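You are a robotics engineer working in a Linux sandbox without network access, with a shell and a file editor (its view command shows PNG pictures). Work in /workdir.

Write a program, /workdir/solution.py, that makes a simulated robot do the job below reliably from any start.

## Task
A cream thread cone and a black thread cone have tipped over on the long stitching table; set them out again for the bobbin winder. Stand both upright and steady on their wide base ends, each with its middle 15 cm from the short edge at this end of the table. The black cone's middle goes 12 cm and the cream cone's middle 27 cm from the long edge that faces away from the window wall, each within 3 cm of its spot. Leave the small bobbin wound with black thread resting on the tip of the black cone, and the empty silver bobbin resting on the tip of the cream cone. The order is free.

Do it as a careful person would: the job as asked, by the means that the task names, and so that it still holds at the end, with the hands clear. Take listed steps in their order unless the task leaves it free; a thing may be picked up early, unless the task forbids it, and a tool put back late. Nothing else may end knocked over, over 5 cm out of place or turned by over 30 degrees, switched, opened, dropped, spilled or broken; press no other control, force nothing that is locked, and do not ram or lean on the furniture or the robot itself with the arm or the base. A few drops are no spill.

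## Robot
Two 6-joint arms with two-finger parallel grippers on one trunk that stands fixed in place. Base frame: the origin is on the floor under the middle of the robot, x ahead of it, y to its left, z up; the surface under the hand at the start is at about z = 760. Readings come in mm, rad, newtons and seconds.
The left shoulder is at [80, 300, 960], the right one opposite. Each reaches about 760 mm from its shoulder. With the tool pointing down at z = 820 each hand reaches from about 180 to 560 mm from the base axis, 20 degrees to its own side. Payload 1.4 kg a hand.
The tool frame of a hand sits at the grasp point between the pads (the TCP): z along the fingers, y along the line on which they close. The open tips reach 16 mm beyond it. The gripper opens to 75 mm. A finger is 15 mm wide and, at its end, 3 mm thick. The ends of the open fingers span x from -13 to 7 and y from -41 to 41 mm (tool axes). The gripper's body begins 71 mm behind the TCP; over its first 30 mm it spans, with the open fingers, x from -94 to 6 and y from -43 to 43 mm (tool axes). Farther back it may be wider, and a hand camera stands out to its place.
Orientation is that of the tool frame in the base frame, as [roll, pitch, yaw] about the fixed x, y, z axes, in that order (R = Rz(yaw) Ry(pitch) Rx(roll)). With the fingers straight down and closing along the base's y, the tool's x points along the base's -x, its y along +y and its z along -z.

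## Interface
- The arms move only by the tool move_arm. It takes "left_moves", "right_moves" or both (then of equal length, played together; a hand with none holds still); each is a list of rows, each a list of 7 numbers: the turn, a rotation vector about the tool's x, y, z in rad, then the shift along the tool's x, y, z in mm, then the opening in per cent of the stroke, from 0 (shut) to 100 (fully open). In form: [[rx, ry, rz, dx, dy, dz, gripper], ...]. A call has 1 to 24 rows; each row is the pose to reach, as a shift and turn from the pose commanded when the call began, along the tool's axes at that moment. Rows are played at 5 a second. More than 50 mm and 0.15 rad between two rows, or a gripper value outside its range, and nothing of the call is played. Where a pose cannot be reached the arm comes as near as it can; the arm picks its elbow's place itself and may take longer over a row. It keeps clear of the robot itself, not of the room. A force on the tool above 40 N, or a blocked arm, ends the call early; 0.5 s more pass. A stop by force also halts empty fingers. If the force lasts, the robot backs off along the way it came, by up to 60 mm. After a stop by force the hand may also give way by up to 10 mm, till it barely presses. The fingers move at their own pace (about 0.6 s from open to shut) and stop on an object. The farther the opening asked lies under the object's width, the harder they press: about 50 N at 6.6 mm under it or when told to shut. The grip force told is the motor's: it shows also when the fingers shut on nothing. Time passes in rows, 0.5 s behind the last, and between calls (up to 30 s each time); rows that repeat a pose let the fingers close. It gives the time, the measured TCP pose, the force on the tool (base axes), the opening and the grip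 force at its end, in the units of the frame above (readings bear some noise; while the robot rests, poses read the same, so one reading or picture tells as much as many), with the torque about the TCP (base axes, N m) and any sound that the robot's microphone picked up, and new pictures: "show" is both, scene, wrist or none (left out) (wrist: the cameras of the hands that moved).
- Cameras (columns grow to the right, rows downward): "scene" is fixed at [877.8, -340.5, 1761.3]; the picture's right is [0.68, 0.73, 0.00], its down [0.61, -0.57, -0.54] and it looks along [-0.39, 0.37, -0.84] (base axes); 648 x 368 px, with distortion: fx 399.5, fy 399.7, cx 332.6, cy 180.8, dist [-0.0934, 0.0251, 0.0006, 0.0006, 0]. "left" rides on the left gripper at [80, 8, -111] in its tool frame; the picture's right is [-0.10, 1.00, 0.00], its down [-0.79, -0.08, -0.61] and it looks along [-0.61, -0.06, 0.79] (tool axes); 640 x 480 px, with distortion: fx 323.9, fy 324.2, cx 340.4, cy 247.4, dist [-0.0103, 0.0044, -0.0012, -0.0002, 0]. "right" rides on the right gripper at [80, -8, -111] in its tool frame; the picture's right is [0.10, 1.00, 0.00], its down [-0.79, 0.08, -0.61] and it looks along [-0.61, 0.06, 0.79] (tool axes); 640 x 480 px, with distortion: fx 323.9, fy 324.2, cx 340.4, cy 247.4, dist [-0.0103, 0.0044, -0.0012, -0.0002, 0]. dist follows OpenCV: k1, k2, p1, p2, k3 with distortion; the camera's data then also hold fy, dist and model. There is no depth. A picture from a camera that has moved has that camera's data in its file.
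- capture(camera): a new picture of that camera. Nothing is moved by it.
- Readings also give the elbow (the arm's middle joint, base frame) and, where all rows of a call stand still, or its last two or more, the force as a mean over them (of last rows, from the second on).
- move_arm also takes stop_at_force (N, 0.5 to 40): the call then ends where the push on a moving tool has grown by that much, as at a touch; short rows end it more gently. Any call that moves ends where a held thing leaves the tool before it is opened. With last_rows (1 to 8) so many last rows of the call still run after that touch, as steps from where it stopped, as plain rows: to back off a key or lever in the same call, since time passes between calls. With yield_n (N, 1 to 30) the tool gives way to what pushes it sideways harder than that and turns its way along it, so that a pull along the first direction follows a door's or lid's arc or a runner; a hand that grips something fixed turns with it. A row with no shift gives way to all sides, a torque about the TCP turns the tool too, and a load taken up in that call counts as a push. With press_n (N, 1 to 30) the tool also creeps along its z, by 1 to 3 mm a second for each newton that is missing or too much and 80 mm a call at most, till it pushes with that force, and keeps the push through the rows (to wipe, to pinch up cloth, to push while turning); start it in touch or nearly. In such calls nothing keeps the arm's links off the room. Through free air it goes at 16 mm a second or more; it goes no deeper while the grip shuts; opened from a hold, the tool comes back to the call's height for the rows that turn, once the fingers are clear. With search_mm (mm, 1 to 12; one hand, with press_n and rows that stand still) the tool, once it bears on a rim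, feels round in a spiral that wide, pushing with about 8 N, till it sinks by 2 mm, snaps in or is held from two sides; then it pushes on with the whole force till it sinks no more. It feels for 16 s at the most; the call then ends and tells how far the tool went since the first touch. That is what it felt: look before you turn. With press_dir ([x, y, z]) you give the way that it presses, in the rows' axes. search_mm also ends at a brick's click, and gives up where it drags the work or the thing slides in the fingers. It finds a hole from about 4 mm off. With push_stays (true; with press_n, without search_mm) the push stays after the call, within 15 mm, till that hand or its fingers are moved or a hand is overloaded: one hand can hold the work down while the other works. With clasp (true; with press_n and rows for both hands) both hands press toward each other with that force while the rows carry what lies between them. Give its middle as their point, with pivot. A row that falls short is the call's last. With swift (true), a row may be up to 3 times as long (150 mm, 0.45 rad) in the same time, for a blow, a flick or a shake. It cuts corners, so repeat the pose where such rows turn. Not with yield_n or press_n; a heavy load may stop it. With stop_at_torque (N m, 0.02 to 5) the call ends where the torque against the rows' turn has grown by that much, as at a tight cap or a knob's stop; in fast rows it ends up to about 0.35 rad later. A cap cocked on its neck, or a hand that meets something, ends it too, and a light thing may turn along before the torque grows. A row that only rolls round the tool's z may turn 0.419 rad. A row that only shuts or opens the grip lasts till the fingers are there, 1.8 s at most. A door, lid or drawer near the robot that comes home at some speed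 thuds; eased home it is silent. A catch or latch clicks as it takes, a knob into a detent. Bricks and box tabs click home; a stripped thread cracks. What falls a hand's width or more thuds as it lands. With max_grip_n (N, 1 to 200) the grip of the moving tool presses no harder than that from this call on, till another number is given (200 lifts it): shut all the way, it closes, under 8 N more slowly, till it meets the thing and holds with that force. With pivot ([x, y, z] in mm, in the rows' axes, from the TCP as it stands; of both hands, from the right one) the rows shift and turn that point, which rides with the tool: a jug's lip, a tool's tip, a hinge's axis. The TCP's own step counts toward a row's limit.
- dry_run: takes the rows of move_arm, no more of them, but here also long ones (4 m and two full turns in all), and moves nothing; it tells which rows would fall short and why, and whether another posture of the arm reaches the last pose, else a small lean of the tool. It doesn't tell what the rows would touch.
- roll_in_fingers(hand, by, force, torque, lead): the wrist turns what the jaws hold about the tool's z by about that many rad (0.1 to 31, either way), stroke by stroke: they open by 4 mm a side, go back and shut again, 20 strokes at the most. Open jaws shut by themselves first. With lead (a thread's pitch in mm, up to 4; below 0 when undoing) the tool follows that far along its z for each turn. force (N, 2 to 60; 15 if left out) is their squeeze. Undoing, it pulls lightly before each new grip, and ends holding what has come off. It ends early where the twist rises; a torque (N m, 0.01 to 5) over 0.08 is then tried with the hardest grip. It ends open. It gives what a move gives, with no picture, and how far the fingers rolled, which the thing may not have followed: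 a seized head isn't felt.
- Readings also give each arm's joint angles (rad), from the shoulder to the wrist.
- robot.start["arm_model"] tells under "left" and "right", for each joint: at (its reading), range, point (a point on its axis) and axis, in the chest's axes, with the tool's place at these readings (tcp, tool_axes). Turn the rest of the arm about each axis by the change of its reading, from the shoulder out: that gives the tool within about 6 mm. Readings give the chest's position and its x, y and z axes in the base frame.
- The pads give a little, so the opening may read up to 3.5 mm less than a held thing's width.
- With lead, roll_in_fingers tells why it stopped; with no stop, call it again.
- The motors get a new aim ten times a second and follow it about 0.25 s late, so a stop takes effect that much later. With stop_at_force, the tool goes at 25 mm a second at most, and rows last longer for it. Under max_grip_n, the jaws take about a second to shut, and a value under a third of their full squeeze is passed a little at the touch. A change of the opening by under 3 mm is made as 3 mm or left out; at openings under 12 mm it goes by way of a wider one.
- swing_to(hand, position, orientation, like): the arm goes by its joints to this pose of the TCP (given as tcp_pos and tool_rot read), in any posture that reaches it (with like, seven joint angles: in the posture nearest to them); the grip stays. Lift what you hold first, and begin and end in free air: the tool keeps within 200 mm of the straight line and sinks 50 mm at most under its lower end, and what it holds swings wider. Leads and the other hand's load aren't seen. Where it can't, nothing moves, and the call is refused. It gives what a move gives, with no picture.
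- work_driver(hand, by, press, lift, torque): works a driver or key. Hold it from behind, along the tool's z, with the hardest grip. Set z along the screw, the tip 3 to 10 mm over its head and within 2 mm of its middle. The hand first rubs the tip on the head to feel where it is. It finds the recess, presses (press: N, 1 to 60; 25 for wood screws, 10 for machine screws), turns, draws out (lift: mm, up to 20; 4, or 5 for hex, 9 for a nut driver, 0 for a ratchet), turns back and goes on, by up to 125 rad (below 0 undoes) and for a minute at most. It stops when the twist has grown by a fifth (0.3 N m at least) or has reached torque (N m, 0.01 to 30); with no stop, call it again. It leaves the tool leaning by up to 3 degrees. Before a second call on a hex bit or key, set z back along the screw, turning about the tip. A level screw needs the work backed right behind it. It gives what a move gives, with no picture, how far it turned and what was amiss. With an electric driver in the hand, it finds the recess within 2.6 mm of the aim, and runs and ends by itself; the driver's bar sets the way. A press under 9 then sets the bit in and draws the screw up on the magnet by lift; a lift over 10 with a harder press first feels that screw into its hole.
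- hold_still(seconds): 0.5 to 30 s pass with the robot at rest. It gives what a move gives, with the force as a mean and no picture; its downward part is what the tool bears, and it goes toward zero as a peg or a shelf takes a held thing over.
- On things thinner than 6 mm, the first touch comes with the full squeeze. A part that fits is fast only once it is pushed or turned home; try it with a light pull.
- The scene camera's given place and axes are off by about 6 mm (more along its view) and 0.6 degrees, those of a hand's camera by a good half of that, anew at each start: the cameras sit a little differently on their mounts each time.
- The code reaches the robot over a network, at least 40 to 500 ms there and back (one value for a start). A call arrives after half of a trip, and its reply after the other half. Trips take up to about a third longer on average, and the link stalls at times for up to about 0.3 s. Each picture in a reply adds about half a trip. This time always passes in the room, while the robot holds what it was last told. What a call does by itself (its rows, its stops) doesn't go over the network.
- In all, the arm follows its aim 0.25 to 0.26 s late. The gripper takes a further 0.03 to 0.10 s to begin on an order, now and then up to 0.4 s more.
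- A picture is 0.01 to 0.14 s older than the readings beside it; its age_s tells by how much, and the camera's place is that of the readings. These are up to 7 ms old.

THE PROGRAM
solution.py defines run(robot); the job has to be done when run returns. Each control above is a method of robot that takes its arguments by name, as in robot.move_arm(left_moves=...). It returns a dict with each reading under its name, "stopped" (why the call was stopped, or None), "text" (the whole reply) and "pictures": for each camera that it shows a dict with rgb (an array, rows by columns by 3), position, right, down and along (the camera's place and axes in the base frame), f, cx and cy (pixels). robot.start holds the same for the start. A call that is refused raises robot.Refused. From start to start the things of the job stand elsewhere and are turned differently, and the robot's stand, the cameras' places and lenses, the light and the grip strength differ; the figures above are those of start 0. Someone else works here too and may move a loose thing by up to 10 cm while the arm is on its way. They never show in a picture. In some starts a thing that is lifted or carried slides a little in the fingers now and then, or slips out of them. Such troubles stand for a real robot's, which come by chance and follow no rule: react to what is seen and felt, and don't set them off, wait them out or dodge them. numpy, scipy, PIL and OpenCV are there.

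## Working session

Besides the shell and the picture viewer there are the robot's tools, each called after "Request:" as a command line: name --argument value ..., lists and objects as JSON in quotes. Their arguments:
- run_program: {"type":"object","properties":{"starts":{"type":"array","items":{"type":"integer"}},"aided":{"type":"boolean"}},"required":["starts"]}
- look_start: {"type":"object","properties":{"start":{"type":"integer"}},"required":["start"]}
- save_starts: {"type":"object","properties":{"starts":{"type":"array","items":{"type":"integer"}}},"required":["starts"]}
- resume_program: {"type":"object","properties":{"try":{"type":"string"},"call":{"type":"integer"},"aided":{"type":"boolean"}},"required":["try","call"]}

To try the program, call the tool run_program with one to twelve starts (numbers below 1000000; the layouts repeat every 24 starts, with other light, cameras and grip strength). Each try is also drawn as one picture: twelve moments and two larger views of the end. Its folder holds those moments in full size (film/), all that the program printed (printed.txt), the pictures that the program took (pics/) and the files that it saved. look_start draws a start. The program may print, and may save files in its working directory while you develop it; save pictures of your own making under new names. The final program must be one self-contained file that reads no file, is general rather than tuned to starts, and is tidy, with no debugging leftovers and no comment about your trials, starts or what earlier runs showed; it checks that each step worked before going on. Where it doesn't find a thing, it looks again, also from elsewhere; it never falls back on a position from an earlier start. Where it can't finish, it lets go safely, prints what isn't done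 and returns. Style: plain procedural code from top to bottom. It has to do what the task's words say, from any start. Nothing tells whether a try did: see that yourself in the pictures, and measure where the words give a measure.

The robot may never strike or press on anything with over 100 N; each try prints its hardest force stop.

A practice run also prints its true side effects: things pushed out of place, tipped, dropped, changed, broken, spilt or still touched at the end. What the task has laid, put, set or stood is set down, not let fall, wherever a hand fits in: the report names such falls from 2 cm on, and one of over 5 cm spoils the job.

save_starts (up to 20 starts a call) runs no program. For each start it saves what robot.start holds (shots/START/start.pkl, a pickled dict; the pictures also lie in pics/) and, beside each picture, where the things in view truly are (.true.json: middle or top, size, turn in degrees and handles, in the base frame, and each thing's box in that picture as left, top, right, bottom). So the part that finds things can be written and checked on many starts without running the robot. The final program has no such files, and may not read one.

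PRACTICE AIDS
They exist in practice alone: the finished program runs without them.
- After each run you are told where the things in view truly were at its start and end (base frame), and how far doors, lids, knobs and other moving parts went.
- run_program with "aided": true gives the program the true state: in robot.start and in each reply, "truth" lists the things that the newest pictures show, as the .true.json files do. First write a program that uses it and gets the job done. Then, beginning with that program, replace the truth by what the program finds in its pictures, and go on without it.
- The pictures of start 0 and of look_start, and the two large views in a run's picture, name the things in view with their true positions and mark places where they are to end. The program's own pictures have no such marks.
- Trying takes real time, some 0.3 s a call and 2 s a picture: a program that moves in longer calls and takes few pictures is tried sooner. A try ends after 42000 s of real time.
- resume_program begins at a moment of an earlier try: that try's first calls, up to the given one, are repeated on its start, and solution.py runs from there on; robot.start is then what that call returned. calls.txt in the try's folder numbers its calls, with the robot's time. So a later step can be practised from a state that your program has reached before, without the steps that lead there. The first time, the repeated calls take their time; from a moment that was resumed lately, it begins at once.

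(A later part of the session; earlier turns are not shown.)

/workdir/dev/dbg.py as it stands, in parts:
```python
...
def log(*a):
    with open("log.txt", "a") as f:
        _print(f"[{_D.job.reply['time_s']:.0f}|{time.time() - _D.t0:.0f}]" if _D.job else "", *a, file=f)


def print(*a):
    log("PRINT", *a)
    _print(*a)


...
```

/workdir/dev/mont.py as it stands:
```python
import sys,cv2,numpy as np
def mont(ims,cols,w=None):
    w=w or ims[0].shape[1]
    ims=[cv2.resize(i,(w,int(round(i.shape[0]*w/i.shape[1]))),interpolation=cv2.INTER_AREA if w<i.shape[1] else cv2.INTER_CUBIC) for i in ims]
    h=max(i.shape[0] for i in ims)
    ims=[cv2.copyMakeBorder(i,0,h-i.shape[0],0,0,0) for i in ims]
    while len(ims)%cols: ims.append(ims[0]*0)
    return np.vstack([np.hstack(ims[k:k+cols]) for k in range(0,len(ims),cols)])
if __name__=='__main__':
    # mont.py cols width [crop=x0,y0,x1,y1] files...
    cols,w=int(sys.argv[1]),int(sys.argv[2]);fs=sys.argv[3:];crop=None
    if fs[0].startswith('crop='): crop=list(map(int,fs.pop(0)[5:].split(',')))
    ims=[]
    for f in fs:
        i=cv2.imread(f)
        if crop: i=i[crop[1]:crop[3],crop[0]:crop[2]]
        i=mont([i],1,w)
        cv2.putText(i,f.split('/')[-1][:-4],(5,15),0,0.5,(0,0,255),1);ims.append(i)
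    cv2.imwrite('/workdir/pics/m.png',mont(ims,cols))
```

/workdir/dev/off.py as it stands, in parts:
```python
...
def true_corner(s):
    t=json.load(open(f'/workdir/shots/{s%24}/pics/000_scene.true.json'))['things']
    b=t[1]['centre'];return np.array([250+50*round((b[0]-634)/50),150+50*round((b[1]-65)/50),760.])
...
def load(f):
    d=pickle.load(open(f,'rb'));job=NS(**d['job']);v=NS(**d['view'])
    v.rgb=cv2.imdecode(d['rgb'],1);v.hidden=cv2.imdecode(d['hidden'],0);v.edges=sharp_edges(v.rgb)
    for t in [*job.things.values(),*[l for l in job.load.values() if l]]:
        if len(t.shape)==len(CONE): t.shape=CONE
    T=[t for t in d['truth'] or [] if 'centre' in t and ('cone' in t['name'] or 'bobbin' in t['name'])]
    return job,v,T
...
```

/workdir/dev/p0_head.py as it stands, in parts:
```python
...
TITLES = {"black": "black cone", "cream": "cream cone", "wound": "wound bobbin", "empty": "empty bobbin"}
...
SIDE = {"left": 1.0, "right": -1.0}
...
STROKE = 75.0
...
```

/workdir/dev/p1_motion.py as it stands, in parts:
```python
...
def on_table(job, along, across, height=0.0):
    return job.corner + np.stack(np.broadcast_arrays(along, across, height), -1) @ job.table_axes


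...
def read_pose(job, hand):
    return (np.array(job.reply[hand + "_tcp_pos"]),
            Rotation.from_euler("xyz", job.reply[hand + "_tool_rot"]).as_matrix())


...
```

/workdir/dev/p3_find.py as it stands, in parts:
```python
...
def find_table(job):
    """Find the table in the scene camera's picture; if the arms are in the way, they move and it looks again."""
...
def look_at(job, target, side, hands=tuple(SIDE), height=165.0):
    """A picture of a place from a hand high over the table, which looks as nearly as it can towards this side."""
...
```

View /workdir/pics/m.png

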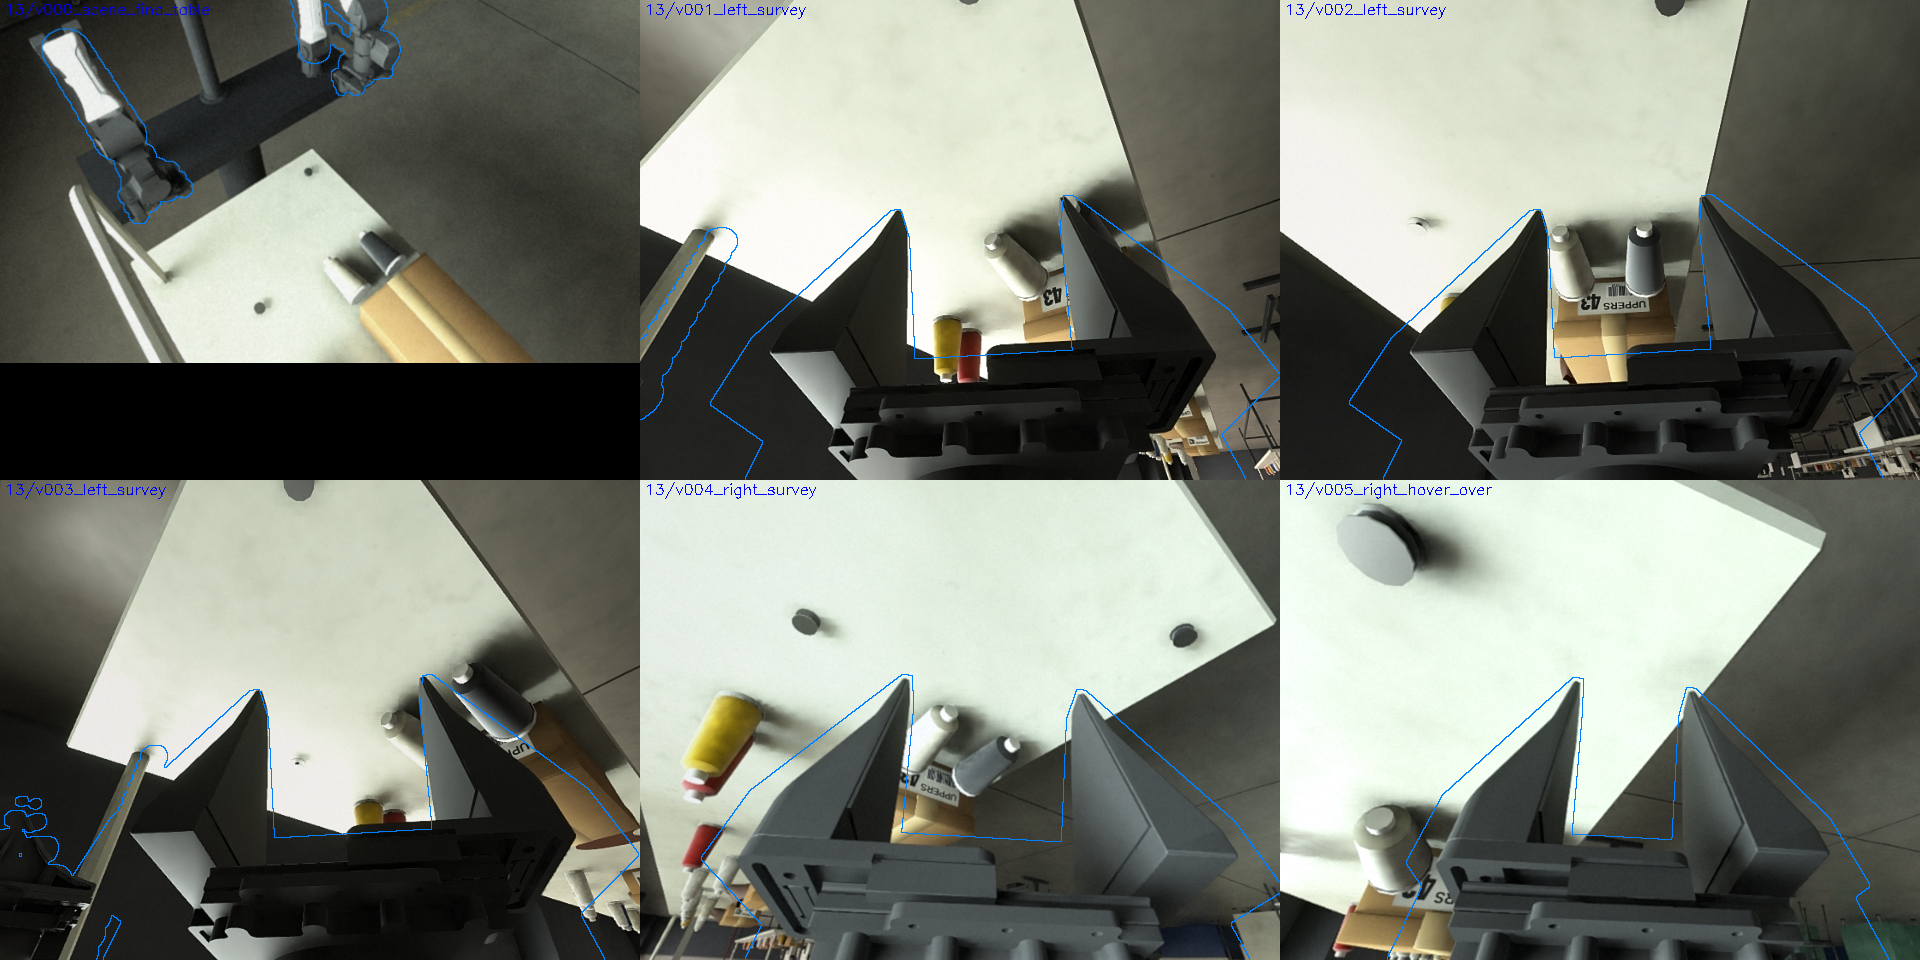

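```bash
cd /workdir/dev; export OMP_NUM_THREADS=1 OPENBLAS_NUM_THREADS=1; cat > t20.py <<'E'
from off import *
for s in range(24):
    T=json.load(open(f'/workdir/shots/{s}/pics/000_scene.true.json'))['things']
    c=true_corner(s)
    print(s,c[:2],' '.join(f"{t['name'][:5]}({t['centre'][0]-c[0]:.0f},{c[1]-t['centre'][1]:.0f})" for t in T if 'centre' in t and ('cone' in t['name'] or 'bobbin' in t['name'])))
print([ (t['name'],t.get('centre'),t.get('size')) for t in T])
E
python3 t20.py; sed -n 1,60p ../runs/010_start13/log.txt | cut -c1-260
```

```text
0 [250. 150.] threa(383,200) threa(384,85) empty(267,500) bobbi(145,208)
1 [250. 200.] threa(383,200) threa(384,85) empty(408,436) bobbi(333,127)
2 [250. 150.] threa(383,200) threa(384,85) empty(40,457) bobbi(80,195) threa(407,440) threa(487,440)
3 [250. 150.] threa(383,200) threa(384,85) empty(269,417) bobbi(30,25) threa(494,440) threa(574,440)
4 [250. 150.] threa(383,200) threa(384,85) empty(379,265) bobbi(357,122)
5 [250. 150.] threa(383,200) threa(379,81) empty(422,420) bobbi(148,190)
6 [250. 100.] threa(383,200) threa(384,85) empty(329,257) bobbi(154,197) threa(567,440)
7 [250. 150.] threa(383,200) threa(384,85) empty(227,378) bobbi(173,44) threa(453,440) threa(533,440)
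8 [250. 200.] threa(383,200) threa(384,85) empty(156,439) bobbi(69,209) threa(420,440) threa(500,440)
9 [250. 150.] threa(371,159) threa(384,83) empty(432,226) bobbi(281,162)
10 [300. 200.] threa(383,200) threa(384,85) empty(323,282) bobbi(214,33)
11 [250. 100.] threa(383,200) threa(384,85) empty(228,355) bobbi(23,30) threa(492,440) threa(572,440)
12 [250. 150.] threa(383,200) threa(384,85) empty(254,248) bobbi(144,56) threa(547,440)
13 [250. 150.] threa(383,200) threa(384,85) empty(312,399) bobbi(69,68)
14 [250. 200.] threa(383,200) threa(384,85) empty(368,283) bobbi(245,99)
15 [250. 150.] threa(383,200) threa(384,85) empty(335,448) bobbi(302,84)
16 [250. 100.] threa(383,202) threa(384,83) empty(340,261) bobbi(362,50)
17 [250. 150.] threa(383,200) threa(384,85) empty(267,277) bobbi(137,56) threa(534,440)
18 [250. 150.] threa(383,200) threa(384,87) empty(394,462) bobbi(409,52)
19 [250. 100.] threa(383,200) threa(384,85) empty(341,460) bobbi(373,139)
20 [250. 150.] threa(383,200) threa(384,85) empty(93,456) bobbi(44,28) threa(504,440) threa(584,440)
21 [250. 200.] threa(383,200) threa(384,85) empty(116,482) bobbi(62,138) threa(435,440) threa(515,440)
22 [250. 100.] threa(383,200) threa(384,85) empty(173,457) bobbi(57,161) threa(449,440) threa(529,440)
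23 [200. 200.] threa(383,200) threa(384,85) empty(302,223) bobbi(68,46) threa(557,440)
[('thread cone', [583.0, 0.0, 787.0], [66.0, 66.0, 125.0]), ('thread cone', [584.0, 115.0, 787.0], [66.0, 66.0, 125.0]), ('empty bobbin', [502.0, -23.0, 766.0], [26.0, 25.0, 12.0]), ('bobbin', [268.0, 154.0, 765.0], [24.0, 24.0, 11.0]), ('thread cone', [757.0, -240.0, 822.0], [66.0, 66.0, 125.0])]
[2|9]       mv left 9 at [248.3 299.6 940. ] defl [ 1.8  0.5 -0.2] F [2.3, -0.5, 1.1] op 75.0 0.1 
[5|21]       mv right 9 at [ 249.1 -300.2  939.2] defl [ 2.6 -0.6 -1. ] F [2.9, 0.7, 0.7] op 75.0 0.0 
[5|22]   LOOK 0 scene find_table TRUE thread [633.0, -50.0, 787.0] 96; thread [634.0, 65.0, 787.0] 96; empty  [562.0, -249.0, 766.0] 0; bobbin [319.0, 82.0, 765.0] 0
[5|23] table_in -> (array([253. , 149.3, 760. ]), np.float64(-0.019773673970394055))
[10|38]       mv left 14 at [353.4  57.6 980. ] defl [-0.8  1.6  1.4] F [0.6, 0.1, 0.3] op 75.0 0.0 
[10|40]   LOOK 1 left survey TRUE thread [633.0, -50.0, 787.0] 96; thread [634.0, 65.0, 787.0] 96; empty  [562.0, -249.0, 766.0] 0; bobbin [319.0, 82.0, 765.0] 0
[10|50] cones_in -> (0.66 [628.6 -73.5 786.7] ax [-100    3   -8])cream (0.62 [ 763.7 -386.8  785.7] ax [ 81 -57 -16])None (0.45 [ 775.9 -323.6  822.6] ax [  0   2 100])None (0.43 [618.  -11.8 786.6] ax [ 98 -16 -12])black
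[10|51] bobbins_in -> (0.48 [ 819.4 -303.4  765.2] ax [  0   0 100])w2.65 (0.44 [798.3 -94.5 771.9] ax [ -1   0 100])w3.54 (0.41 [ 824.1 -100.8  760.2] ax [  0   0 100])w3.35 (0.38 [701.5 105.2 770.5] ax [ -1  -1 100])w0.96
[10|52] sight -> (0.50 [ 814.5 -300.   767.9] ax [  1   0 100]) moved [-4.9  3.4  2.7]
[10|52] sight -> (0.45 [789.5 -90.9 776.7] ax [  0   0 100]) moved [-8.8  3.5  4.8]
[10|52] take_in -> (['cream', 'black', 'empty', 'wound'], 'clutter', 5, 'mounts', {'left': 0, 'right': 0})
[24|116]       mv left 8 at [343.9  29.6 979.1] defl [-0.5  1.5  0.9] F [-2.9, 4.6, -2.2] op 75.0 0.1 
[24|119]   LOOK 2 left survey TRUE thread [633.0, -50.0, 787.0] 96; thread [634.0, 65.0, 787.0] 96; empty  [562.0, -249.0, 766.0] 0; bobbin [319.0, 82.0, 765.0] 0
[24|128] cones_in -> (0.69 [634.4  42.7 781. ] ax [-100    3   -9])black (0.68 [624.6 -70.7 785.6] ax [-100    3   -8])cream (0.47 [637.8 -12.4 785.8] ax [100  -3  -4])cream
[24|129] bobbins_in -> (0.49 [814.6 -78.3 761.6] ax [  1   0 100])w4.15 (0.47 [819.   34.2 771.6] ax [ -1   0 100])w0.77 (0.43 [812.8 -30.3 773.9] ax [  1  -1 100])w0.82 (0.32 [698.8  85.2 766.6] ax [  0   0 100])w0.97
[24|130] sight -> None
[24|130] sight -> (0.47 [814.1  34.1 774.1] ax [  0   0 100]) moved [-4.9 -0.1  2.5]
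[24|130] take_in -> (['black', 'cream', 'empty', 'wound'], 'clutter', 9, 'mounts', {'left': 0, 'right': 0})
[40|192]       mv left 11 at [361.1  71.6 978.5] defl [ 0.3 -0.4 -3.1] F [6.2, -6.3, 2.7] op 75.0 0.1 
[40|194]   LOOK 3 left survey TRUE thread [633.0, -50.0, 787.0] 96; thread [634.0, 65.0, 787.0] 96; empty  [562.0, -249.0, 766.0] 0; bobbin [319.0, 82.0, 765.0] 0
[40|204] cones_in -> (0.60 [634.1  43.2 788.3] ax [-100    4   -8])black (0.56 [ 759.8 -383.7  788.4] ax [ 76 -63 -16])None (0.50 [ 779.2 -305.5  783.9] ax [ 12 -97 -19])None (0.38 [632.7 100.7 785.9] ax [100   4  -8])black (0.38 [800.5 147.3 821.8] ax [  0  -
[40|205] bobbins_in -> (0.43 [593.2 -85.9 765. ] ax [ -2   0 100])w0.90 (0.41 [324.9  73.5 762.4] ax [  0   0 100])wnan (0.34 [ 547.8 -244.4  761.9] ax [  0   0 100])w1.27 (0.33 [717.3 107.4 766.9] ax [ -1  -1 100])w1.04 (0.30 [589.9 -40.9 763.6] ax [  1   0 1
[40|206] sight -> None
[40|206] take_in -> (['black', 'empty'], 'clutter', 3, 'mounts', {'left': 0, 'right': 0})
[55|267]       mv left 13 at [248.7 299.5 939.4] defl [ 2.2 -1.9 -0.8] F [3.1, -1.3, 1.1] op 75.0 0.1 
[58|280]       mv right 10 at [ 352.9 -149.3  979.8] defl [-1.3 -2.4  0.7] F [-5.6, -3.1, -3.3] op 75.0 0.0 
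[58|282]   LOOK 4 right survey TRUE thread [633.0, -50.0, 787.0] 96; thread [634.0, 65.0, 787.0] 96; empty  [562.0, -249.0, 766.0] 0; bobbin [319.0, 82.0, 765.0] 0
[58|292] cones_in -> (0.70 [642.9  61.7 782.6] ax [-99   4 -10])black (0.63 [ 796.6 -302.   811.6] ax [ -2  -1 100])None (0.64 [736.1  87.4 772.3] ax [ 80  54 -27])None (0.55 [775.3  53.4 779.5] ax [ 66  72 -20])cream
[58|293] bobbins_in -> (0.80 [324.6  91.2 762.9] ax [  0  -2 100])w1.65 (0.80 [ 543.8 -250.2  777.2] ax [  1   1 100])w0.93 (0.46 [594.4 -47.3 764. ] ax [  0  -1 100])w0.66 (0.27 [ 803.4 -259.2  763.2] ax [  2   1 100])w0.98
[58|293] sight -> (0.73 [327.8 108.4 745.8] ax [ -1  -1 100]) moved [  3.1  17.2 -17.1]
[58|294] sight -> (0.80 [ 541.  -249.8  780.1] ax [  2   1 100]) moved [-2.8  0.4  2.9]
[58|294] take_in -> (['black', 'cream', 'empty', 'wound'], 'clutter', 9, 'mounts', {'left': 0, 'right': 1})
[58|294] attend_to === black
[58|294] pick_up === empty ['aside']
[58|294] plan_grasp -> empty ['aside'] right cost -2.28 [325.9 108.  756.7] head 12 lean 15 op 48.0 room 58
[75|369]       mv right 15 at [322.  108.3 802.9] defl [-1.  -1.5  3.5] F [-3.3, -5.6, 0.9] op 47.9 0.0 
[75|371]   LOOK 5 right hover_over TRUE thread [633.0, -50.0, 787.0] 96; thread [634.0, 65.0, 787.0] 96; empty  [562.0, -249.0, 766.0] 0; bobbin [306.0, -1.0, 765.0] 0
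[75|376] cones_in -> (0.47 [516.4 -76.4 784. ] ax [ 93 -34 -13])None (0.28 [416.1  20.4 818.2] ax [  1  -6 100])cream
[75|378] bobbins_in -> (0.64 [300.9   4.1 766.3] ax [ -3   0 100])w0.15
[75|378] sight -> (0.65 [300.9   4.1 766.3] ax [ -3   0 100]) moved [-0.  0.  0.]
[75|378] take_in -> (['wound'], 'clutter', 0, 'mounts', {'left': 0, 'right': 1})
[75|415]   LOOK 6 right sight_again TRUE thread [633.0, -50.0, 787.0] 96; thread [634.0, 65.0, 787.0] 96; empty  [562.0, -249.0, 766.0] 0; bobbin [306.0, -1.0, 765.0] 0
[75|416] sight -> None
[75|416] PRINT Setback: the empty bobbin is not where it was.
[75|416] recover === 
[85|429]       mv right 1 at [322.5 107.5 859.5] defl [ -0.7  -2.7 -10.9] F [-0.2, -0.1, -2.6] op 47.9 0.0 
[90|452]       mv right 20 at [ 250.4 -300.6  940.1] defl [ 3.9 -0.7 -0.1] F [4.5, 1.3, 1.2] op 47.9 0.0 
[90|452] attend_to === cream
[90|452] pick_up === cream ['spot']
[90|452] PRINT Setback: there is no room to take the cream cone.
[90|452] recover === 
[90|452] attend_to === black
[90|452] pick_up === wound ['aside']
[90|452] plan_grasp -> wound ['aside'] right cost -2.26 [299.    4.1 777.2] head -0 lean 15 op 48.0 room 78
[94|472]       mv right 16 at [294.7   5.8 822.8] defl [-2.3 -1.2  1.9] F [-2.1, -5.1, -0.7] op 47.9 0.1 
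[94|474]   LOOK 7 right hover_over TRUE thread [633.0, -50.0, 787.0] 96; thread [634.0, 65.0, 787.0] 96; empty  [562.0, -249.0, 766.0] 0; bobbin [306.0, -1.0, 765.0] 0
[94|480] cones_in -> (0.39 [365.1 164.8 787.5] ax [ 99  -2 -14])None (0.38 [322.3  88.7 784.5] ax [97 22 -9])None (0.30 [269.5  25.7 791.4] ax [ -9 -99 -12])cream
[94|482] bobbins_in -> (0.75 [306.4   4.2 765.3] ax [ -4   0 100])w0.69 (0.30 [235.6  18.3 769.9] ax [  0   0 100])w1.04
[94|483] sight -> (0.76 [315.2   5.1 754.6] ax [ -1   0 100]) moved [  8.7   0.9 -10.7]
[94|483] take_in -> (['empty'], 'clutter', 4, 'mounts', {'left': 0, 'right': 2})
```

```bash
cd /workdir/dev; cat > x1.py <<'E'


def run(robot):
    job = SimpleNamespace(
        robot=robot, reply=robot.start, aim={}, rest={}, opening=dict.fromkeys(SIDE, STROKE), load=dict.fromkeys(SIDE),
        held=None, mount_errors={hand: [] for hand in SIDE}, scene_shift=np.zeros(3), corner=None, table_axes=None,
        rail=np.zeros((0, 4)), clutter={}, things={}, last_seen={}, done=set(), attempts=dict.fromkeys(TITLES, 0))
    for hand in SIDE:
        job.aim[hand] = read_pose(job, hand)
        job.rest[hand] = np.array([250.0, job.aim[hand][0][1], 940.0])
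    find_table(job)
    rng = np.random.default_rng(int(abs(robot.start["left_tcp_pos"][0] * 100 + robot.start["right_tcp_pos"][2] * 10)))
    plan = [(110, 300, 220, 0.3, ["right"]), (280, 300, 220, 0.2, ["right"]), (420, 280, 220, 0.2, ["right"])]
    sweep = list(product((400.0, 240.0, 80.0), (110.0, 290.0, 450.0)))
    side = rng.choice([0.1, 0.1, 0.7])
    plan += [(*sweep[k], 165, side, list(SIDE)) for k in sorted(rng.choice(9, 3, replace=False))]
    plan += [(*sweep[rng.choice([0, 1, 3])], 165, -0.5, ["left"])]
    for along, across, height, side, hands in plan:
        try:
            view = look_at(job, on_table(job, along, across), side, hands, height)
            log("plan", along, across, height, side, view is not None, {h: len(m) for h, m in job.mount_errors.items()})
        except Setback as e:
            log("setback", e)
E
cat p0_head.py p1_motion.py p2_vision.py p3_find.py p4_job.py dbg.py x1.py > ../solution.py
```

```text
(no output)
```

Request:
run_program --starts '[48,49,50,52]' --aided true

```text
start 48: the program ran to its end; ended at 29 s after 18 calls; force stops 0; side effects: none; picture: runs/011_start48/film.png
truly, at the start (base frame, mm): thread cone middle [633.0, -50.0, 787.0], turned -90.0 degrees; thread cone middle [634.0, 65.0, 787.0], turned -90.0 degrees; empty bobbin middle [517.0, -350.0, 766.0], turned -13.0 degrees; bobbin middle [395.0, -58.0, 765.0], turned 120.0 degrees
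truly, at the end (base frame, mm): thread cone middle [633.0, -50.0, 787.0], turned -90.0 degrees; thread cone middle [634.0, 65.0, 787.0], turned -90.0 degrees; empty bobbin middle [517.0, -350.0, 766.0], turned -13.0 degrees; bobbin middle [395.0, -58.0, 765.0], turned 120.0 degrees; sealed shoe box middle [890.0, 10.0, 816.0], turned -90.0 degrees

start 49: the program ran to its end; ended at 40 s after 20 calls; force stops 0; side effects: none; picture: runs/011_start49/film.png
truly, at the start (base frame, mm): thread cone middle [633.0, 0.0, 787.0], turned -90.0 degrees; thread cone middle [634.0, 115.0, 787.0], turned -90.0 degrees; empty bobbin middle [658.0, -236.0, 766.0], turned -26.0 degrees; bobbin middle [583.0, 73.0, 765.0], turned 96.0 degrees
truly, at the end (base frame, mm): thread cone middle [633.0, 0.0, 787.0], turned -90.0 degrees; thread cone middle [634.0, 115.0, 787.0], turned -90.0 degrees; empty bobbin middle [658.0, -236.0, 766.0], turned -26.0 degrees; bobbin middle [583.0, 73.0, 765.0], turned 96.0 degrees; sealed shoe box middle [890.0, 60.0, 816.0], turned -90.0 degrees

start 50: the program ran to its end; ended at 28 s after 18 calls; force stops 0; side effects: none; picture: runs/011_start50/film.png
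truly, at the start (base frame, mm): thread cone middle [633.0, -50.0, 787.0], turned -90.0 degrees; thread cone middle [634.0, 65.0, 787.0], turned -90.0 degrees; empty bobbin middle [290.0, -307.0, 766.0], turned -96.0 degrees; bobbin middle [330.0, -45.0, 765.0], turned -3.0 degrees; thread cone middle [657.0, -290.0, 822.0], turned 29.0 degrees; thread cone middle [737.0, -290.0, 822.0], turned 12.0 degrees
truly, at the end (base frame, mm): thread cone middle [633.0, -50.0, 787.0], turned -90.0 degrees; thread cone middle [634.0, 65.0, 787.0], turned -90.0 degrees; empty bobbin middle [290.0, -307.0, 766.0], turned -96.0 degrees; bobbin middle [330.0, -45.0, 765.0], turned -3.0 degrees; sealed shoe box middle [890.0, 10.0, 816.0], turned -90.0 degrees; thread cone middle [657.0, -290.0, 822.0], turned 29.0 degrees; thread cone middle [737.0, -290.0, 822.0], turned 12.0 degrees

start 52: the program ran to its end; ended at 36 s after 18 calls; force stops 0; side effects: none; picture: runs/011_start52/film.png
truly, at the start (base frame, mm): thread cone middle [633.0, -50.0, 787.0], turned -90.0 degrees; thread cone middle [634.0, 65.0, 787.0], turned -90.0 degrees; empty bobbin middle [629.0, -115.0, 766.0], turned -167.0 degrees; bobbin middle [607.0, 28.0, 765.0], turned -9.0 degrees
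truly, at the end (base frame, mm): thread cone middle [633.0, -50.0, 787.0], turned -90.0 degrees; third stitching row table top top [2450.0, -150.0, 760.0], turned -180.0 degrees; thread cone middle [634.0, 65.0, 787.0], turned -90.0 degrees; empty bobbin middle [629.0, -115.0, 766.0], turned -167.0 degrees; bobbin middle [607.0, 28.0, 765.0], turned -9.0 degrees; sealed shoe box middle [890.0, 10.0, 816.0], turned -90.0 degrees
```

```bash
cd /workdir/runs; ls; grep -h -E "plan|setback|table_in" 011*/log.txt | cut -c1-150
```

```text
003_start0
004_start0
005_start3
006_start12
006_start3
007_start3
008_start11
008_start13
008_start27
008_start35
008_start37
008_start51
009_start13
010_start13
011_start48
011_start49
011_start50
011_start52
[5|23] table_in -> (array([258.3, 135.2, 760. ]), np.float64(-0.14972374135044766))
[8|37] plan 110 300 220 0.3 True {'left': 0, 'right': 1}
[11|50] plan 280 300 220 0.2 True {'left': 0, 'right': 1}
[13|59] plan 420 280 220 0.2 True {'left': 0, 'right': 2}
[16|68] plan 400.0 290.0 165 0.7 True {'left': 0, 'right': 2}
[20|83] plan 80.0 290.0 165 0.7 True {'left': 0, 'right': 3}
[22|93] plan 80.0 450.0 165 0.7 True {'left': 0, 'right': 4}
[29|118] plan 240.0 110.0 165 -0.5 True {'left': 0, 'right': 4}
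[5|21] table_in -> (array([270., 208., 760.]), np.float64(-0.27288870245272584))
[8|35] plan 110 300 220 0.3 True {'left': 0, 'right': 1}
[10|45] plan 280 300 220 0.2 True {'left': 0, 'right': 1}
[14|59] plan 420 280 220 0.2 True {'left': 0, 'right': 1}
[23|93] plan 400.0 110.0 165 0.1 True {'left': 0, 'right': 1}
[31|121] plan 240.0 290.0 165 0.1 True {'left': 0, 'right': 1}
[34|134] plan 240.0 450.0 165 0.1 True {'left': 0, 'right': 2}
[40|160] plan 240.0 110.0 165 -0.5 True {'left': 0, 'right': 2}
[5|23] table_in -> (array([246.8, 153.2, 760. ]), np.float64(-0.6728251484543494))
[8|37] plan 110 300 220 0.3 True {'left': 0, 'right': 1}
[11|49] plan 280 300 220 0.2 True {'left': 0, 'right': 1}
[13|57] plan 420 280 220 0.2 True {'left': 0, 'right': 1}
[15|66] plan 400.0 450.0 165 0.1 True {'left': 0, 'right': 1}
[18|79] plan 240.0 290.0 165 0.1 True {'left': 0, 'right': 2}
[21|89] plan 240.0 450.0 165 0.1 True {'left': 0, 'right': 2}
[28|114] plan 400.0 110.0 165 -0.5 True {'left': 0, 'right': 2}
[5|24] table_in -> (array([246.8, 151.8, 760. ]), np.float64(0.15907694300220146))
[10|41] plan 110 300 220 0.3 True {'left': 0, 'right': 1}
[13|57] plan 280 300 220 0.2 True {'left': 0, 'right': 1}
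[16|67] plan 420 280 220 0.2 True {'left': 0, 'right': 1}
[19|80] plan 240.0 290.0 165 0.1 True {'left': 0, 'right': 2}
[23|93] plan 240.0 450.0 165 0.1 True {'left': 0, 'right': 3}
[26|107] plan 80.0 290.0 165 0.1 True {'left': 0, 'right': 4}
[35|141] plan 400.0 290.0 165 -0.5 True {'left': 0, 'right': 4}
```

Request:
run_program --starts '[53,54,55,56,57,58,59,60,61,62]' --aided true

```text
start 53: the program ran to its end; ended at 33 s after 18 calls; force stops 0; side effects: none; picture: runs/012_start53/film.png
truly, at the start (base frame, mm): thread cone middle [633.0, -50.0, 787.0], turned -90.0 degrees; thread cone middle [629.0, 69.0, 787.0], turned -91.0 degrees; empty bobbin middle [672.0, -270.0, 766.0], turned -121.0 degrees; bobbin middle [398.0, -40.0, 765.0], turned -146.0 degrees
truly, at the end (base frame, mm): thread cone middle [633.0, -50.0, 787.0], turned -90.0 degrees; thread cone middle [629.0, 69.0, 787.0], turned -91.0 degrees; empty bobbin middle [672.0, -270.0, 766.0], turned -121.0 degrees; bobbin middle [398.0, -40.0, 765.0], turned -146.0 degrees; sealed shoe box middle [890.0, 10.0, 816.0], turned -90.0 degrees

start 54: the program ran to its end; ended at 41 s after 18 calls; force stops 0; side effects: none; picture: runs/012_start54/film.png
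truly, at the start (base frame, mm): thread cone middle [633.0, -100.0, 787.0], turned -90.0 degrees; thread cone middle [634.0, 15.0, 787.0], turned -90.0 degrees; empty bobbin middle [579.0, -157.0, 766.0], turned 174.0 degrees; bobbin middle [404.0, -97.0, 765.0], turned -66.0 degrees
truly, at the end (base frame, mm): thread cone middle [633.0, -100.0, 787.0], turned -90.0 degrees; third stitching row table top top [2450.0, -200.0, 760.0], turned -180.0 degrees; thread cone middle [634.0, 15.0, 787.0], turned -90.0 degrees; empty bobbin middle [579.0, -157.0, 766.0], turned 174.0 degrees; bobbin middle [404.0, -97.0, 765.0], turned -66.0 degrees; thread cone middle [817.0, -340.0, 822.0], turned 29.0 degrees; sealed shoe box middle [890.0, -40.0, 816.0], turned -90.0 degrees

start 55: the program ran to its end; ended at 35 s after 18 calls; force stops 0; side effects: none; picture: runs/012_start55/film.png
truly, at the start (base frame, mm): thread cone middle [633.0, -50.0, 787.0], turned -90.0 degrees; thread cone middle [634.0, 65.0, 787.0], turned -90.0 degrees; empty bobbin middle [477.0, -228.0, 766.0], turned 137.0 degrees; bobbin middle [423.0, 106.0, 765.0], turned -146.0 degrees; thread cone middle [703.0, -290.0, 822.0], turned 29.0 degrees; thread cone middle [783.0, -290.0, 822.0], turned 12.0 degrees
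truly, at the end (base frame, mm): thread cone middle [633.0, -50.0, 787.0], turned -90.0 degrees; thread cone middle [634.0, 65.0, 787.0], turned -90.0 degrees; empty bobbin middle [477.0, -228.0, 766.0], turned 137.0 degrees; bobbin middle [423.0, 106.0, 765.0], turned -146.0 degrees; thread cone middle [703.0, -290.0, 822.0], turned 29.0 degrees; sealed shoe box middle [890.0, 10.0, 816.0], turned -90.0 degrees

start 56: the program ran to its end; ended at 32 s after 18 calls; force stops 0; side effects: none; picture: runs/012_start56/film.png
truly, at the start (base frame, mm): thread cone middle [633.0, 0.0, 787.0], turned -90.0 degrees; thread cone middle [634.0, 115.0, 787.0], turned -90.0 degrees; empty bobbin middle [406.0, -239.0, 766.0], turned 70.0 degrees; bobbin middle [319.0, -9.0, 765.0], turned 68.0 degrees; thread cone middle [670.0, -240.0, 822.0], turned 29.0 degrees; thread cone middle [750.0, -240.0, 822.0], turned 12.0 degrees
truly, at the end (base frame, mm): thread cone middle [633.0, 0.0, 787.0], turned -90.0 degrees; third stitching row table top top [2450.0, -100.0, 760.0], turned -180.0 degrees; thread cone middle [634.0, 115.0, 787.0], turned -90.0 degrees; empty bobbin middle [406.0, -239.0, 766.0], turned 70.0 degrees; bobbin middle [319.0, -9.0, 765.0], turned 68.0 degrees; thread cone middle [670.0, -240.0, 822.0], turned 29.0 degrees

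start 57: the program ran to its end; ended at 31 s after 18 calls; force stops 0; side effects: none; picture: runs/012_start57/film.png
truly, at the start (base frame, mm): thread cone middle [621.0, -9.0, 786.0], turned 124.0 degrees; thread cone middle [634.0, 67.0, 786.0], turned -90.0 degrees; empty bobbin middle [682.0, -76.0, 766.0], turned -52.0 degrees; bobbin middle [531.0, -12.0, 765.0], turned -51.0 degrees
truly, at the end (base frame, mm): thread cone middle [621.0, -9.0, 786.0], turned 124.0 degrees; third stitching row table top top [2450.0, -150.0, 760.0], turned -180.0 degrees; thread cone middle [634.0, 67.0, 786.0], turned -90.0 degrees; empty bobbin middle [682.0, -76.0, 766.0], turned -52.0 degrees; bobbin middle [531.0, -12.0, 765.0], turned -51.0 degrees; sealed shoe box middle [890.0, 10.0, 816.0], turned -90.0 degrees

start 58: the program ran to its end; ended at 32 s after 18 calls; force stops 0; side effects: none; picture: runs/012_start58/film.png
truly, at the start (base frame, mm): thread cone middle [683.0, 0.0, 787.0], turned -90.0 degrees; thread cone middle [684.0, 115.0, 787.0], turned -90.0 degrees; empty bobbin middle [623.0, -82.0, 766.0], turned -25.0 degrees; bobbin middle [514.0, 167.0, 765.0], turned 100.0 degrees
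truly, at the end (base frame, mm): thread cone middle [683.0, 0.0, 787.0], turned -90.0 degrees; thread cone middle [684.0, 115.0, 787.0], turned -90.0 degrees; empty bobbin middle [623.0, -82.0, 766.0], turned -25.0 degrees; bobbin middle [514.0, 167.0, 765.0], turned 100.0 degrees

start 59: the program ran to its end; ended at 31 s after 18 calls; force stops 0; side effects: none; picture: runs/012_start59/film.png
truly, at the start (base frame, mm): thread cone middle [633.0, -100.0, 787.0], turned -90.0 degrees; thread cone middle [634.0, 15.0, 787.0], turned -90.0 degrees; empty bobbin middle [478.0, -255.0, 766.0], turned 98.0 degrees; bobbin middle [273.0, 70.0, 765.0], turned -109.0 degrees; thread cone middle [742.0, -340.0, 822.0], turned 29.0 degrees; thread cone middle [822.0, -340.0, 822.0], turned 12.0 degrees
truly, at the end (base frame, mm): thread cone middle [633.0, -100.0, 787.0], turned -90.0 degrees; third stitching row table top top [2450.0, -200.0, 760.0], turned -180.0 degrees; thread cone middle [634.0, 15.0, 787.0], turned -90.0 degrees; empty bobbin middle [478.0, -255.0, 766.0], turned 98.0 degrees; bobbin middle [273.0, 70.0, 765.0], turned -109.0 degrees; thread cone middle [742.0, -340.0, 822.0], turned 29.0 degrees; thread cone middle [822.0, -340.0, 822.0], turned 12.0 degrees; sealed shoe box middle [890.0, -40.0, 816.0], turned -90.0 degrees

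start 60: the program ran to its end; ended at 37 s after 18 calls; force stops 0; side effects: none; picture: runs/012_start60/film.png
truly, at the start (base frame, mm): thread cone middle [633.0, -50.0, 787.0], turned -90.0 degrees; thread cone middle [634.0, 65.0, 787.0], turned -90.0 degrees; empty bobbin middle [504.0, -98.0, 766.0], turned -65.0 degrees; bobbin middle [394.0, 94.0, 765.0], turned 79.0 degrees; thread cone middle [797.0, -290.0, 822.0], turned 29.0 degrees
truly, at the end (base frame, mm): thread cone middle [633.0, -50.0, 787.0], turned -90.0 degrees; third stitching row table top top [2450.0, -150.0, 760.0], turned -180.0 degrees; thread cone middle [634.0, 65.0, 787.0], turned -90.0 degrees; empty bobbin middle [504.0, -98.0, 766.0], turned -65.0 degrees; bobbin middle [394.0, 94.0, 765.0], turned 79.0 degrees; thread cone middle [797.0, -290.0, 822.0], turned 29.0 degrees; sealed shoe box middle [890.0, 10.0, 816.0], turned -90.0 degrees; thread cone middle [877.0, -290.0, 822.0], turned 12.0 degrees

start 61: the program ran to its end; ended at 30 s after 18 calls; force stops 0; side effects: none; picture: runs/012_start61/film.png
truly, at the start (base frame, mm): thread cone middle [633.0, -50.0, 787.0], turned -90.0 degrees; thread cone middle [634.0, 65.0, 787.0], turned -90.0 degrees; empty bobbin middle [562.0, -249.0, 766.0], turned -88.0 degrees; bobbin middle [319.0, 82.0, 765.0], turned 86.0 degrees; thread cone middle [785.0, -290.0, 822.0], turned 29.0 degrees
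truly, at the end (base frame, mm): thread cone middle [633.0, -50.0, 787.0], turned -90.0 degrees; third stitching row table top top [2450.0, -150.0, 760.0], turned -180.0 degrees; thread cone middle [634.0, 65.0, 787.0], turned -90.0 degrees; empty bobbin middle [562.0, -249.0, 766.0], turned -88.0 degrees; bobbin middle [319.0, 82.0, 765.0], turned 86.0 degrees; thread cone middle [785.0, -290.0, 822.0], turned 29.0 degrees; sealed shoe box middle [890.0, 10.0, 816.0], turned -90.0 degrees

start 62: the program ran to its end; ended at 32 s after 18 calls; force stops 0; side effects: none; picture: runs/012_start62/film.png
truly, at the start (base frame, mm): thread cone middle [633.0, 0.0, 787.0], turned -90.0 degrees; thread cone middle [634.0, 115.0, 787.0], turned -90.0 degrees; empty bobbin middle [618.0, -83.0, 766.0], turned 72.0 degrees; bobbin middle [495.0, 101.0, 765.0], turned -25.0 degrees
truly, at the end (base frame, mm): thread cone middle [633.0, 0.0, 787.0], turned -90.0 degrees; third stitching row table top top [2450.0, -100.0, 760.0], turned -180.0 degrees; thread cone middle [634.0, 115.0, 787.0], turned -90.0 degrees; empty bobbin middle [618.0, -83.0, 766.0], turned 72.0 degrees; bobbin middle [495.0, 101.0, 765.0], turned -25.0 degrees; sealed shoe box middle [890.0, 60.0, 816.0], turned -90.0 degrees
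```

Request:
run_program --starts '[63,64,65,66,67,68,69,70,71,75]' --aided true

```text
start 63: the program ran to its end; ended at 41 s after 20 calls; force stops 0; side effects: none; picture: runs/013_start63/film.png
truly, at the start (base frame, mm): thread cone middle [633.0, -50.0, 787.0], turned -90.0 degrees; thread cone middle [634.0, 65.0, 787.0], turned -90.0 degrees; empty bobbin middle [585.0, -298.0, 766.0], turned -25.0 degrees; bobbin middle [552.0, 66.0, 765.0], turned 109.0 degrees
truly, at the end (base frame, mm): thread cone middle [633.0, -50.0, 787.0], turned -90.0 degrees; third stitching row table top top [2450.0, -150.0, 760.0], turned -180.0 degrees; thread cone middle [634.0, 65.0, 787.0], turned -90.0 degrees; empty bobbin middle [585.0, -298.0, 766.0], turned -25.0 degrees; bobbin middle [552.0, 66.0, 765.0], turned 109.0 degrees; sealed shoe box middle [890.0, 10.0, 816.0], turned -90.0 degrees

start 64: the program ran to its end; ended at 33 s after 18 calls; force stops 0; side effects: none; picture: runs/013_start64/film.png
truly, at the start (base frame, mm): thread cone middle [633.0, -102.0, 787.0], turned -91.0 degrees; thread cone middle [634.0, 17.0, 787.0], turned -90.0 degrees; empty bobbin middle [590.0, -161.0, 766.0], turned 26.0 degrees; bobbin middle [612.0, 50.0, 765.0], turned 65.0 degrees
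truly, at the end (base frame, mm): thread cone middle [633.0, -102.0, 787.0], turned -91.0 degrees; thread cone middle [634.0, 17.0, 787.0], turned -90.0 degrees; empty bobbin middle [590.0, -161.0, 766.0], turned 26.0 degrees; bobbin middle [612.0, 50.0, 765.0], turned 65.0 degrees; sealed shoe box middle [890.0, -40.0, 816.0], turned -90.0 degrees

start 65: the program ran to its end; ended at 26 s after 18 calls; force stops 0; side effects: none; picture: runs/013_start65/film.png
truly, at the start (base frame, mm): thread cone middle [633.0, -50.0, 787.0], turned -90.0 degrees; thread cone middle [634.0, 65.0, 787.0], turned -90.0 degrees; empty bobbin middle [517.0, -127.0, 766.0], turned -69.0 degrees; bobbin middle [387.0, 94.0, 765.0], turned 138.0 degrees; thread cone middle [784.0, -290.0, 822.0], turned 29.0 degrees
truly, at the end (base frame, mm): thread cone middle [633.0, -50.0, 787.0], turned -90.0 degrees; third stitching row table top top [2450.0, -150.0, 760.0], turned -180.0 degrees; thread cone middle [634.0, 65.0, 787.0], turned -90.0 degrees; empty bobbin middle [517.0, -127.0, 766.0], turned -69.0 degrees; bobbin middle [387.0, 94.0, 765.0], turned 138.0 degrees

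start 66: the program ran to its end; ended at 34 s after 18 calls; force stops 0; side effects: none; picture: runs/013_start66/film.png
truly, at the start (base frame, mm): thread cone middle [633.0, -50.0, 787.0], turned -90.0 degrees; thread cone middle [634.0, 63.0, 787.0], turned -90.0 degrees; empty bobbin middle [644.0, -312.0, 766.0], turned -143.0 degrees; bobbin middle [659.0, 98.0, 765.0], turned 27.0 degrees
truly, at the end (base frame, mm): thread cone middle [633.0, -50.0, 787.0], turned -90.0 degrees; third stitching row table top top [2450.0, -150.0, 760.0], turned -180.0 degrees; thread cone middle [634.0, 63.0, 787.0], turned -90.0 degrees; empty bobbin middle [644.0, -312.0, 766.0], turned -143.0 degrees; bobbin middle [659.0, 98.0, 765.0], turned 27.0 degrees; sealed shoe box middle [890.0, 10.0, 816.0], turned -90.0 degrees

start 67: the program ran to its end; ended at 30 s after 18 calls; force stops 0; side effects: none; picture: runs/013_start67/film.png
truly, at the start (base frame, mm): thread cone middle [633.0, -100.0, 787.0], turned -90.0 degrees; thread cone middle [634.0, 15.0, 787.0], turned -90.0 degrees; empty bobbin middle [591.0, -360.0, 766.0], turned -99.0 degrees; bobbin middle [623.0, -39.0, 765.0], turned -129.0 degrees
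truly, at the end (base frame, mm): thread cone middle [633.0, -100.0, 787.0], turned -90.0 degrees; thread cone middle [634.0, 15.0, 787.0], turned -90.0 degrees; empty bobbin middle [591.0, -360.0, 766.0], turned -99.0 degrees; bobbin middle [623.0, -39.0, 765.0], turned -129.0 degrees

start 68: the program ran to its end; ended at 32 s after 18 calls; force stops 0; side effects: none; picture: runs/013_start68/film.png
truly, at the start (base frame, mm): thread cone middle [633.0, -50.0, 787.0], turned -90.0 degrees; thread cone middle [634.0, 65.0, 787.0], turned -90.0 degrees; empty bobbin middle [343.0, -306.0, 766.0], turned 28.0 degrees; bobbin middle [294.0, 122.0, 765.0], turned 30.0 degrees; thread cone middle [754.0, -290.0, 822.0], turned 29.0 degrees; thread cone middle [834.0, -290.0, 822.0], turned 12.0 degrees
truly, at the end (base frame, mm): thread cone middle [633.0, -50.0, 787.0], turned -90.0 degrees; third stitching row table top top [2450.0, -150.0, 760.0], turned -180.0 degrees; thread cone middle [634.0, 65.0, 787.0], turned -90.0 degrees; empty bobbin middle [343.0, -306.0, 766.0], turned 28.0 degrees; thread cone middle [754.0, -290.0, 822.0], turned 29.0 degrees; sealed shoe box middle [890.0, 10.0, 816.0], turned -90.0 degrees; thread cone middle [834.0, -290.0, 822.0], turned 12.0 degrees

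start 69: the program ran to its end; ended at 37 s after 18 calls; force stops 0; side effects: none; picture: runs/013_start69/film.png
truly, at the start (base frame, mm): thread cone middle [633.0, 0.0, 787.0], turned -90.0 degrees; thread cone middle [634.0, 115.0, 787.0], turned -90.0 degrees; empty bobbin middle [366.0, -282.0, 766.0], turned -51.0 degrees; bobbin middle [312.0, 62.0, 765.0], turned -111.0 degrees; thread cone middle [685.0, -240.0, 822.0], turned 29.0 degrees; thread cone middle [765.0, -240.0, 822.0], turned 12.0 degrees
truly, at the end (base frame, mm): thread cone middle [633.0, 0.0, 787.0], turned -90.0 degrees; thread cone middle [634.0, 115.0, 787.0], turned -90.0 degrees; empty bobbin middle [366.0, -282.0, 766.0], turned -51.0 degrees; bobbin middle [312.0, 62.0, 765.0], turned -111.0 degrees; thread cone middle [685.0, -240.0, 822.0], turned 29.0 degrees

start 70: the program ran to its end; ended at 37 s after 18 calls; force stops 0; side effects: none; picture: runs/013_start70/film.png
truly, at the start (base frame, mm): thread cone middle [633.0, -100.0, 787.0], turned -90.0 degrees; thread cone middle [634.0, 15.0, 787.0], turned -90.0 degrees; empty bobbin middle [423.0, -357.0, 766.0], turned 151.0 degrees; bobbin middle [307.0, -61.0, 765.0], turned -163.0 degrees; thread cone middle [699.0, -340.0, 822.0], turned 29.0 degrees; thread cone middle [779.0, -340.0, 822.0], turned 12.0 degrees
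truly, at the end (base frame, mm): thread cone middle [633.0, -100.0, 787.0], turned -90.0 degrees; third stitching row table top top [2450.0, -200.0, 760.0], turned -180.0 degrees; thread cone middle [634.0, 15.0, 787.0], turned -90.0 degrees; empty bobbin middle [423.0, -357.0, 766.0], turned 151.0 degrees; bobbin middle [307.0, -61.0, 765.0], turned -163.0 degrees; thread cone middle [699.0, -340.0, 822.0], turned 29.0 degrees; thread cone middle [779.0, -340.0, 822.0], turned 12.0 degrees; sealed shoe box middle [890.0, -40.0, 816.0], turned -90.0 degrees

start 71: the program ran to its end; ended at 34 s after 18 calls; force stops 0; side effects: none; picture: runs/013_start71/film.png
truly, at the start (base frame, mm): thread cone middle [583.0, 0.0, 787.0], turned -90.0 degrees; thread cone middle [584.0, 115.0, 787.0], turned -90.0 degrees; empty bobbin middle [502.0, -23.0, 766.0], turned 174.0 degrees; bobbin middle [268.0, 154.0, 765.0], turned 30.0 degrees; thread cone middle [757.0, -240.0, 822.0], turned 29.0 degrees
truly, at the end (base frame, mm): thread cone middle [583.0, 0.0, 787.0], turned -90.0 degrees; thread cone middle [584.0, 115.0, 787.0], turned -90.0 degrees; empty bobbin middle [502.0, -23.0, 766.0], turned 174.0 degrees; bobbin middle [268.0, 154.0, 765.0], turned 30.0 degrees; thread cone middle [757.0, -240.0, 822.0], turned 29.0 degrees; sealed shoe box middle [840.0, 60.0, 816.0], turned -90.0 degrees; thread cone middle [837.0, -240.0, 822.0], turned 12.0 degrees

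start 75: the program ran to its end; ended at 30 s after 17 calls; force stops 0; side effects: none; picture: runs/013_start75/film.png
truly, at the start (base frame, mm): thread cone middle [633.0, -50.0, 787.0], turned -90.0 degrees; thread cone middle [634.0, 65.0, 787.0], turned -90.0 degrees; empty bobbin middle [519.0, -267.0, 766.0], turned -122.0 degrees; bobbin middle [280.0, 125.0, 765.0], turned -97.0 degrees; thread cone middle [744.0, -290.0, 822.0], turned 29.0 degrees; thread cone middle [824.0, -290.0, 822.0], turned 12.0 degrees
truly, at the end (base frame, mm): thread cone middle [633.0, -50.0, 787.0], turned -90.0 degrees; thread cone middle [634.0, 65.0, 787.0], turned -90.0 degrees; empty bobbin middle [519.0, -267.0, 766.0], turned -122.0 degrees; bobbin middle [280.0, 125.0, 765.0], turned -97.0 degrees; sealed shoe box middle [890.0, 10.0, 816.0], turned -90.0 degrees; thread cone middle [744.0, -290.0, 822.0], turned 29.0 degrees
```

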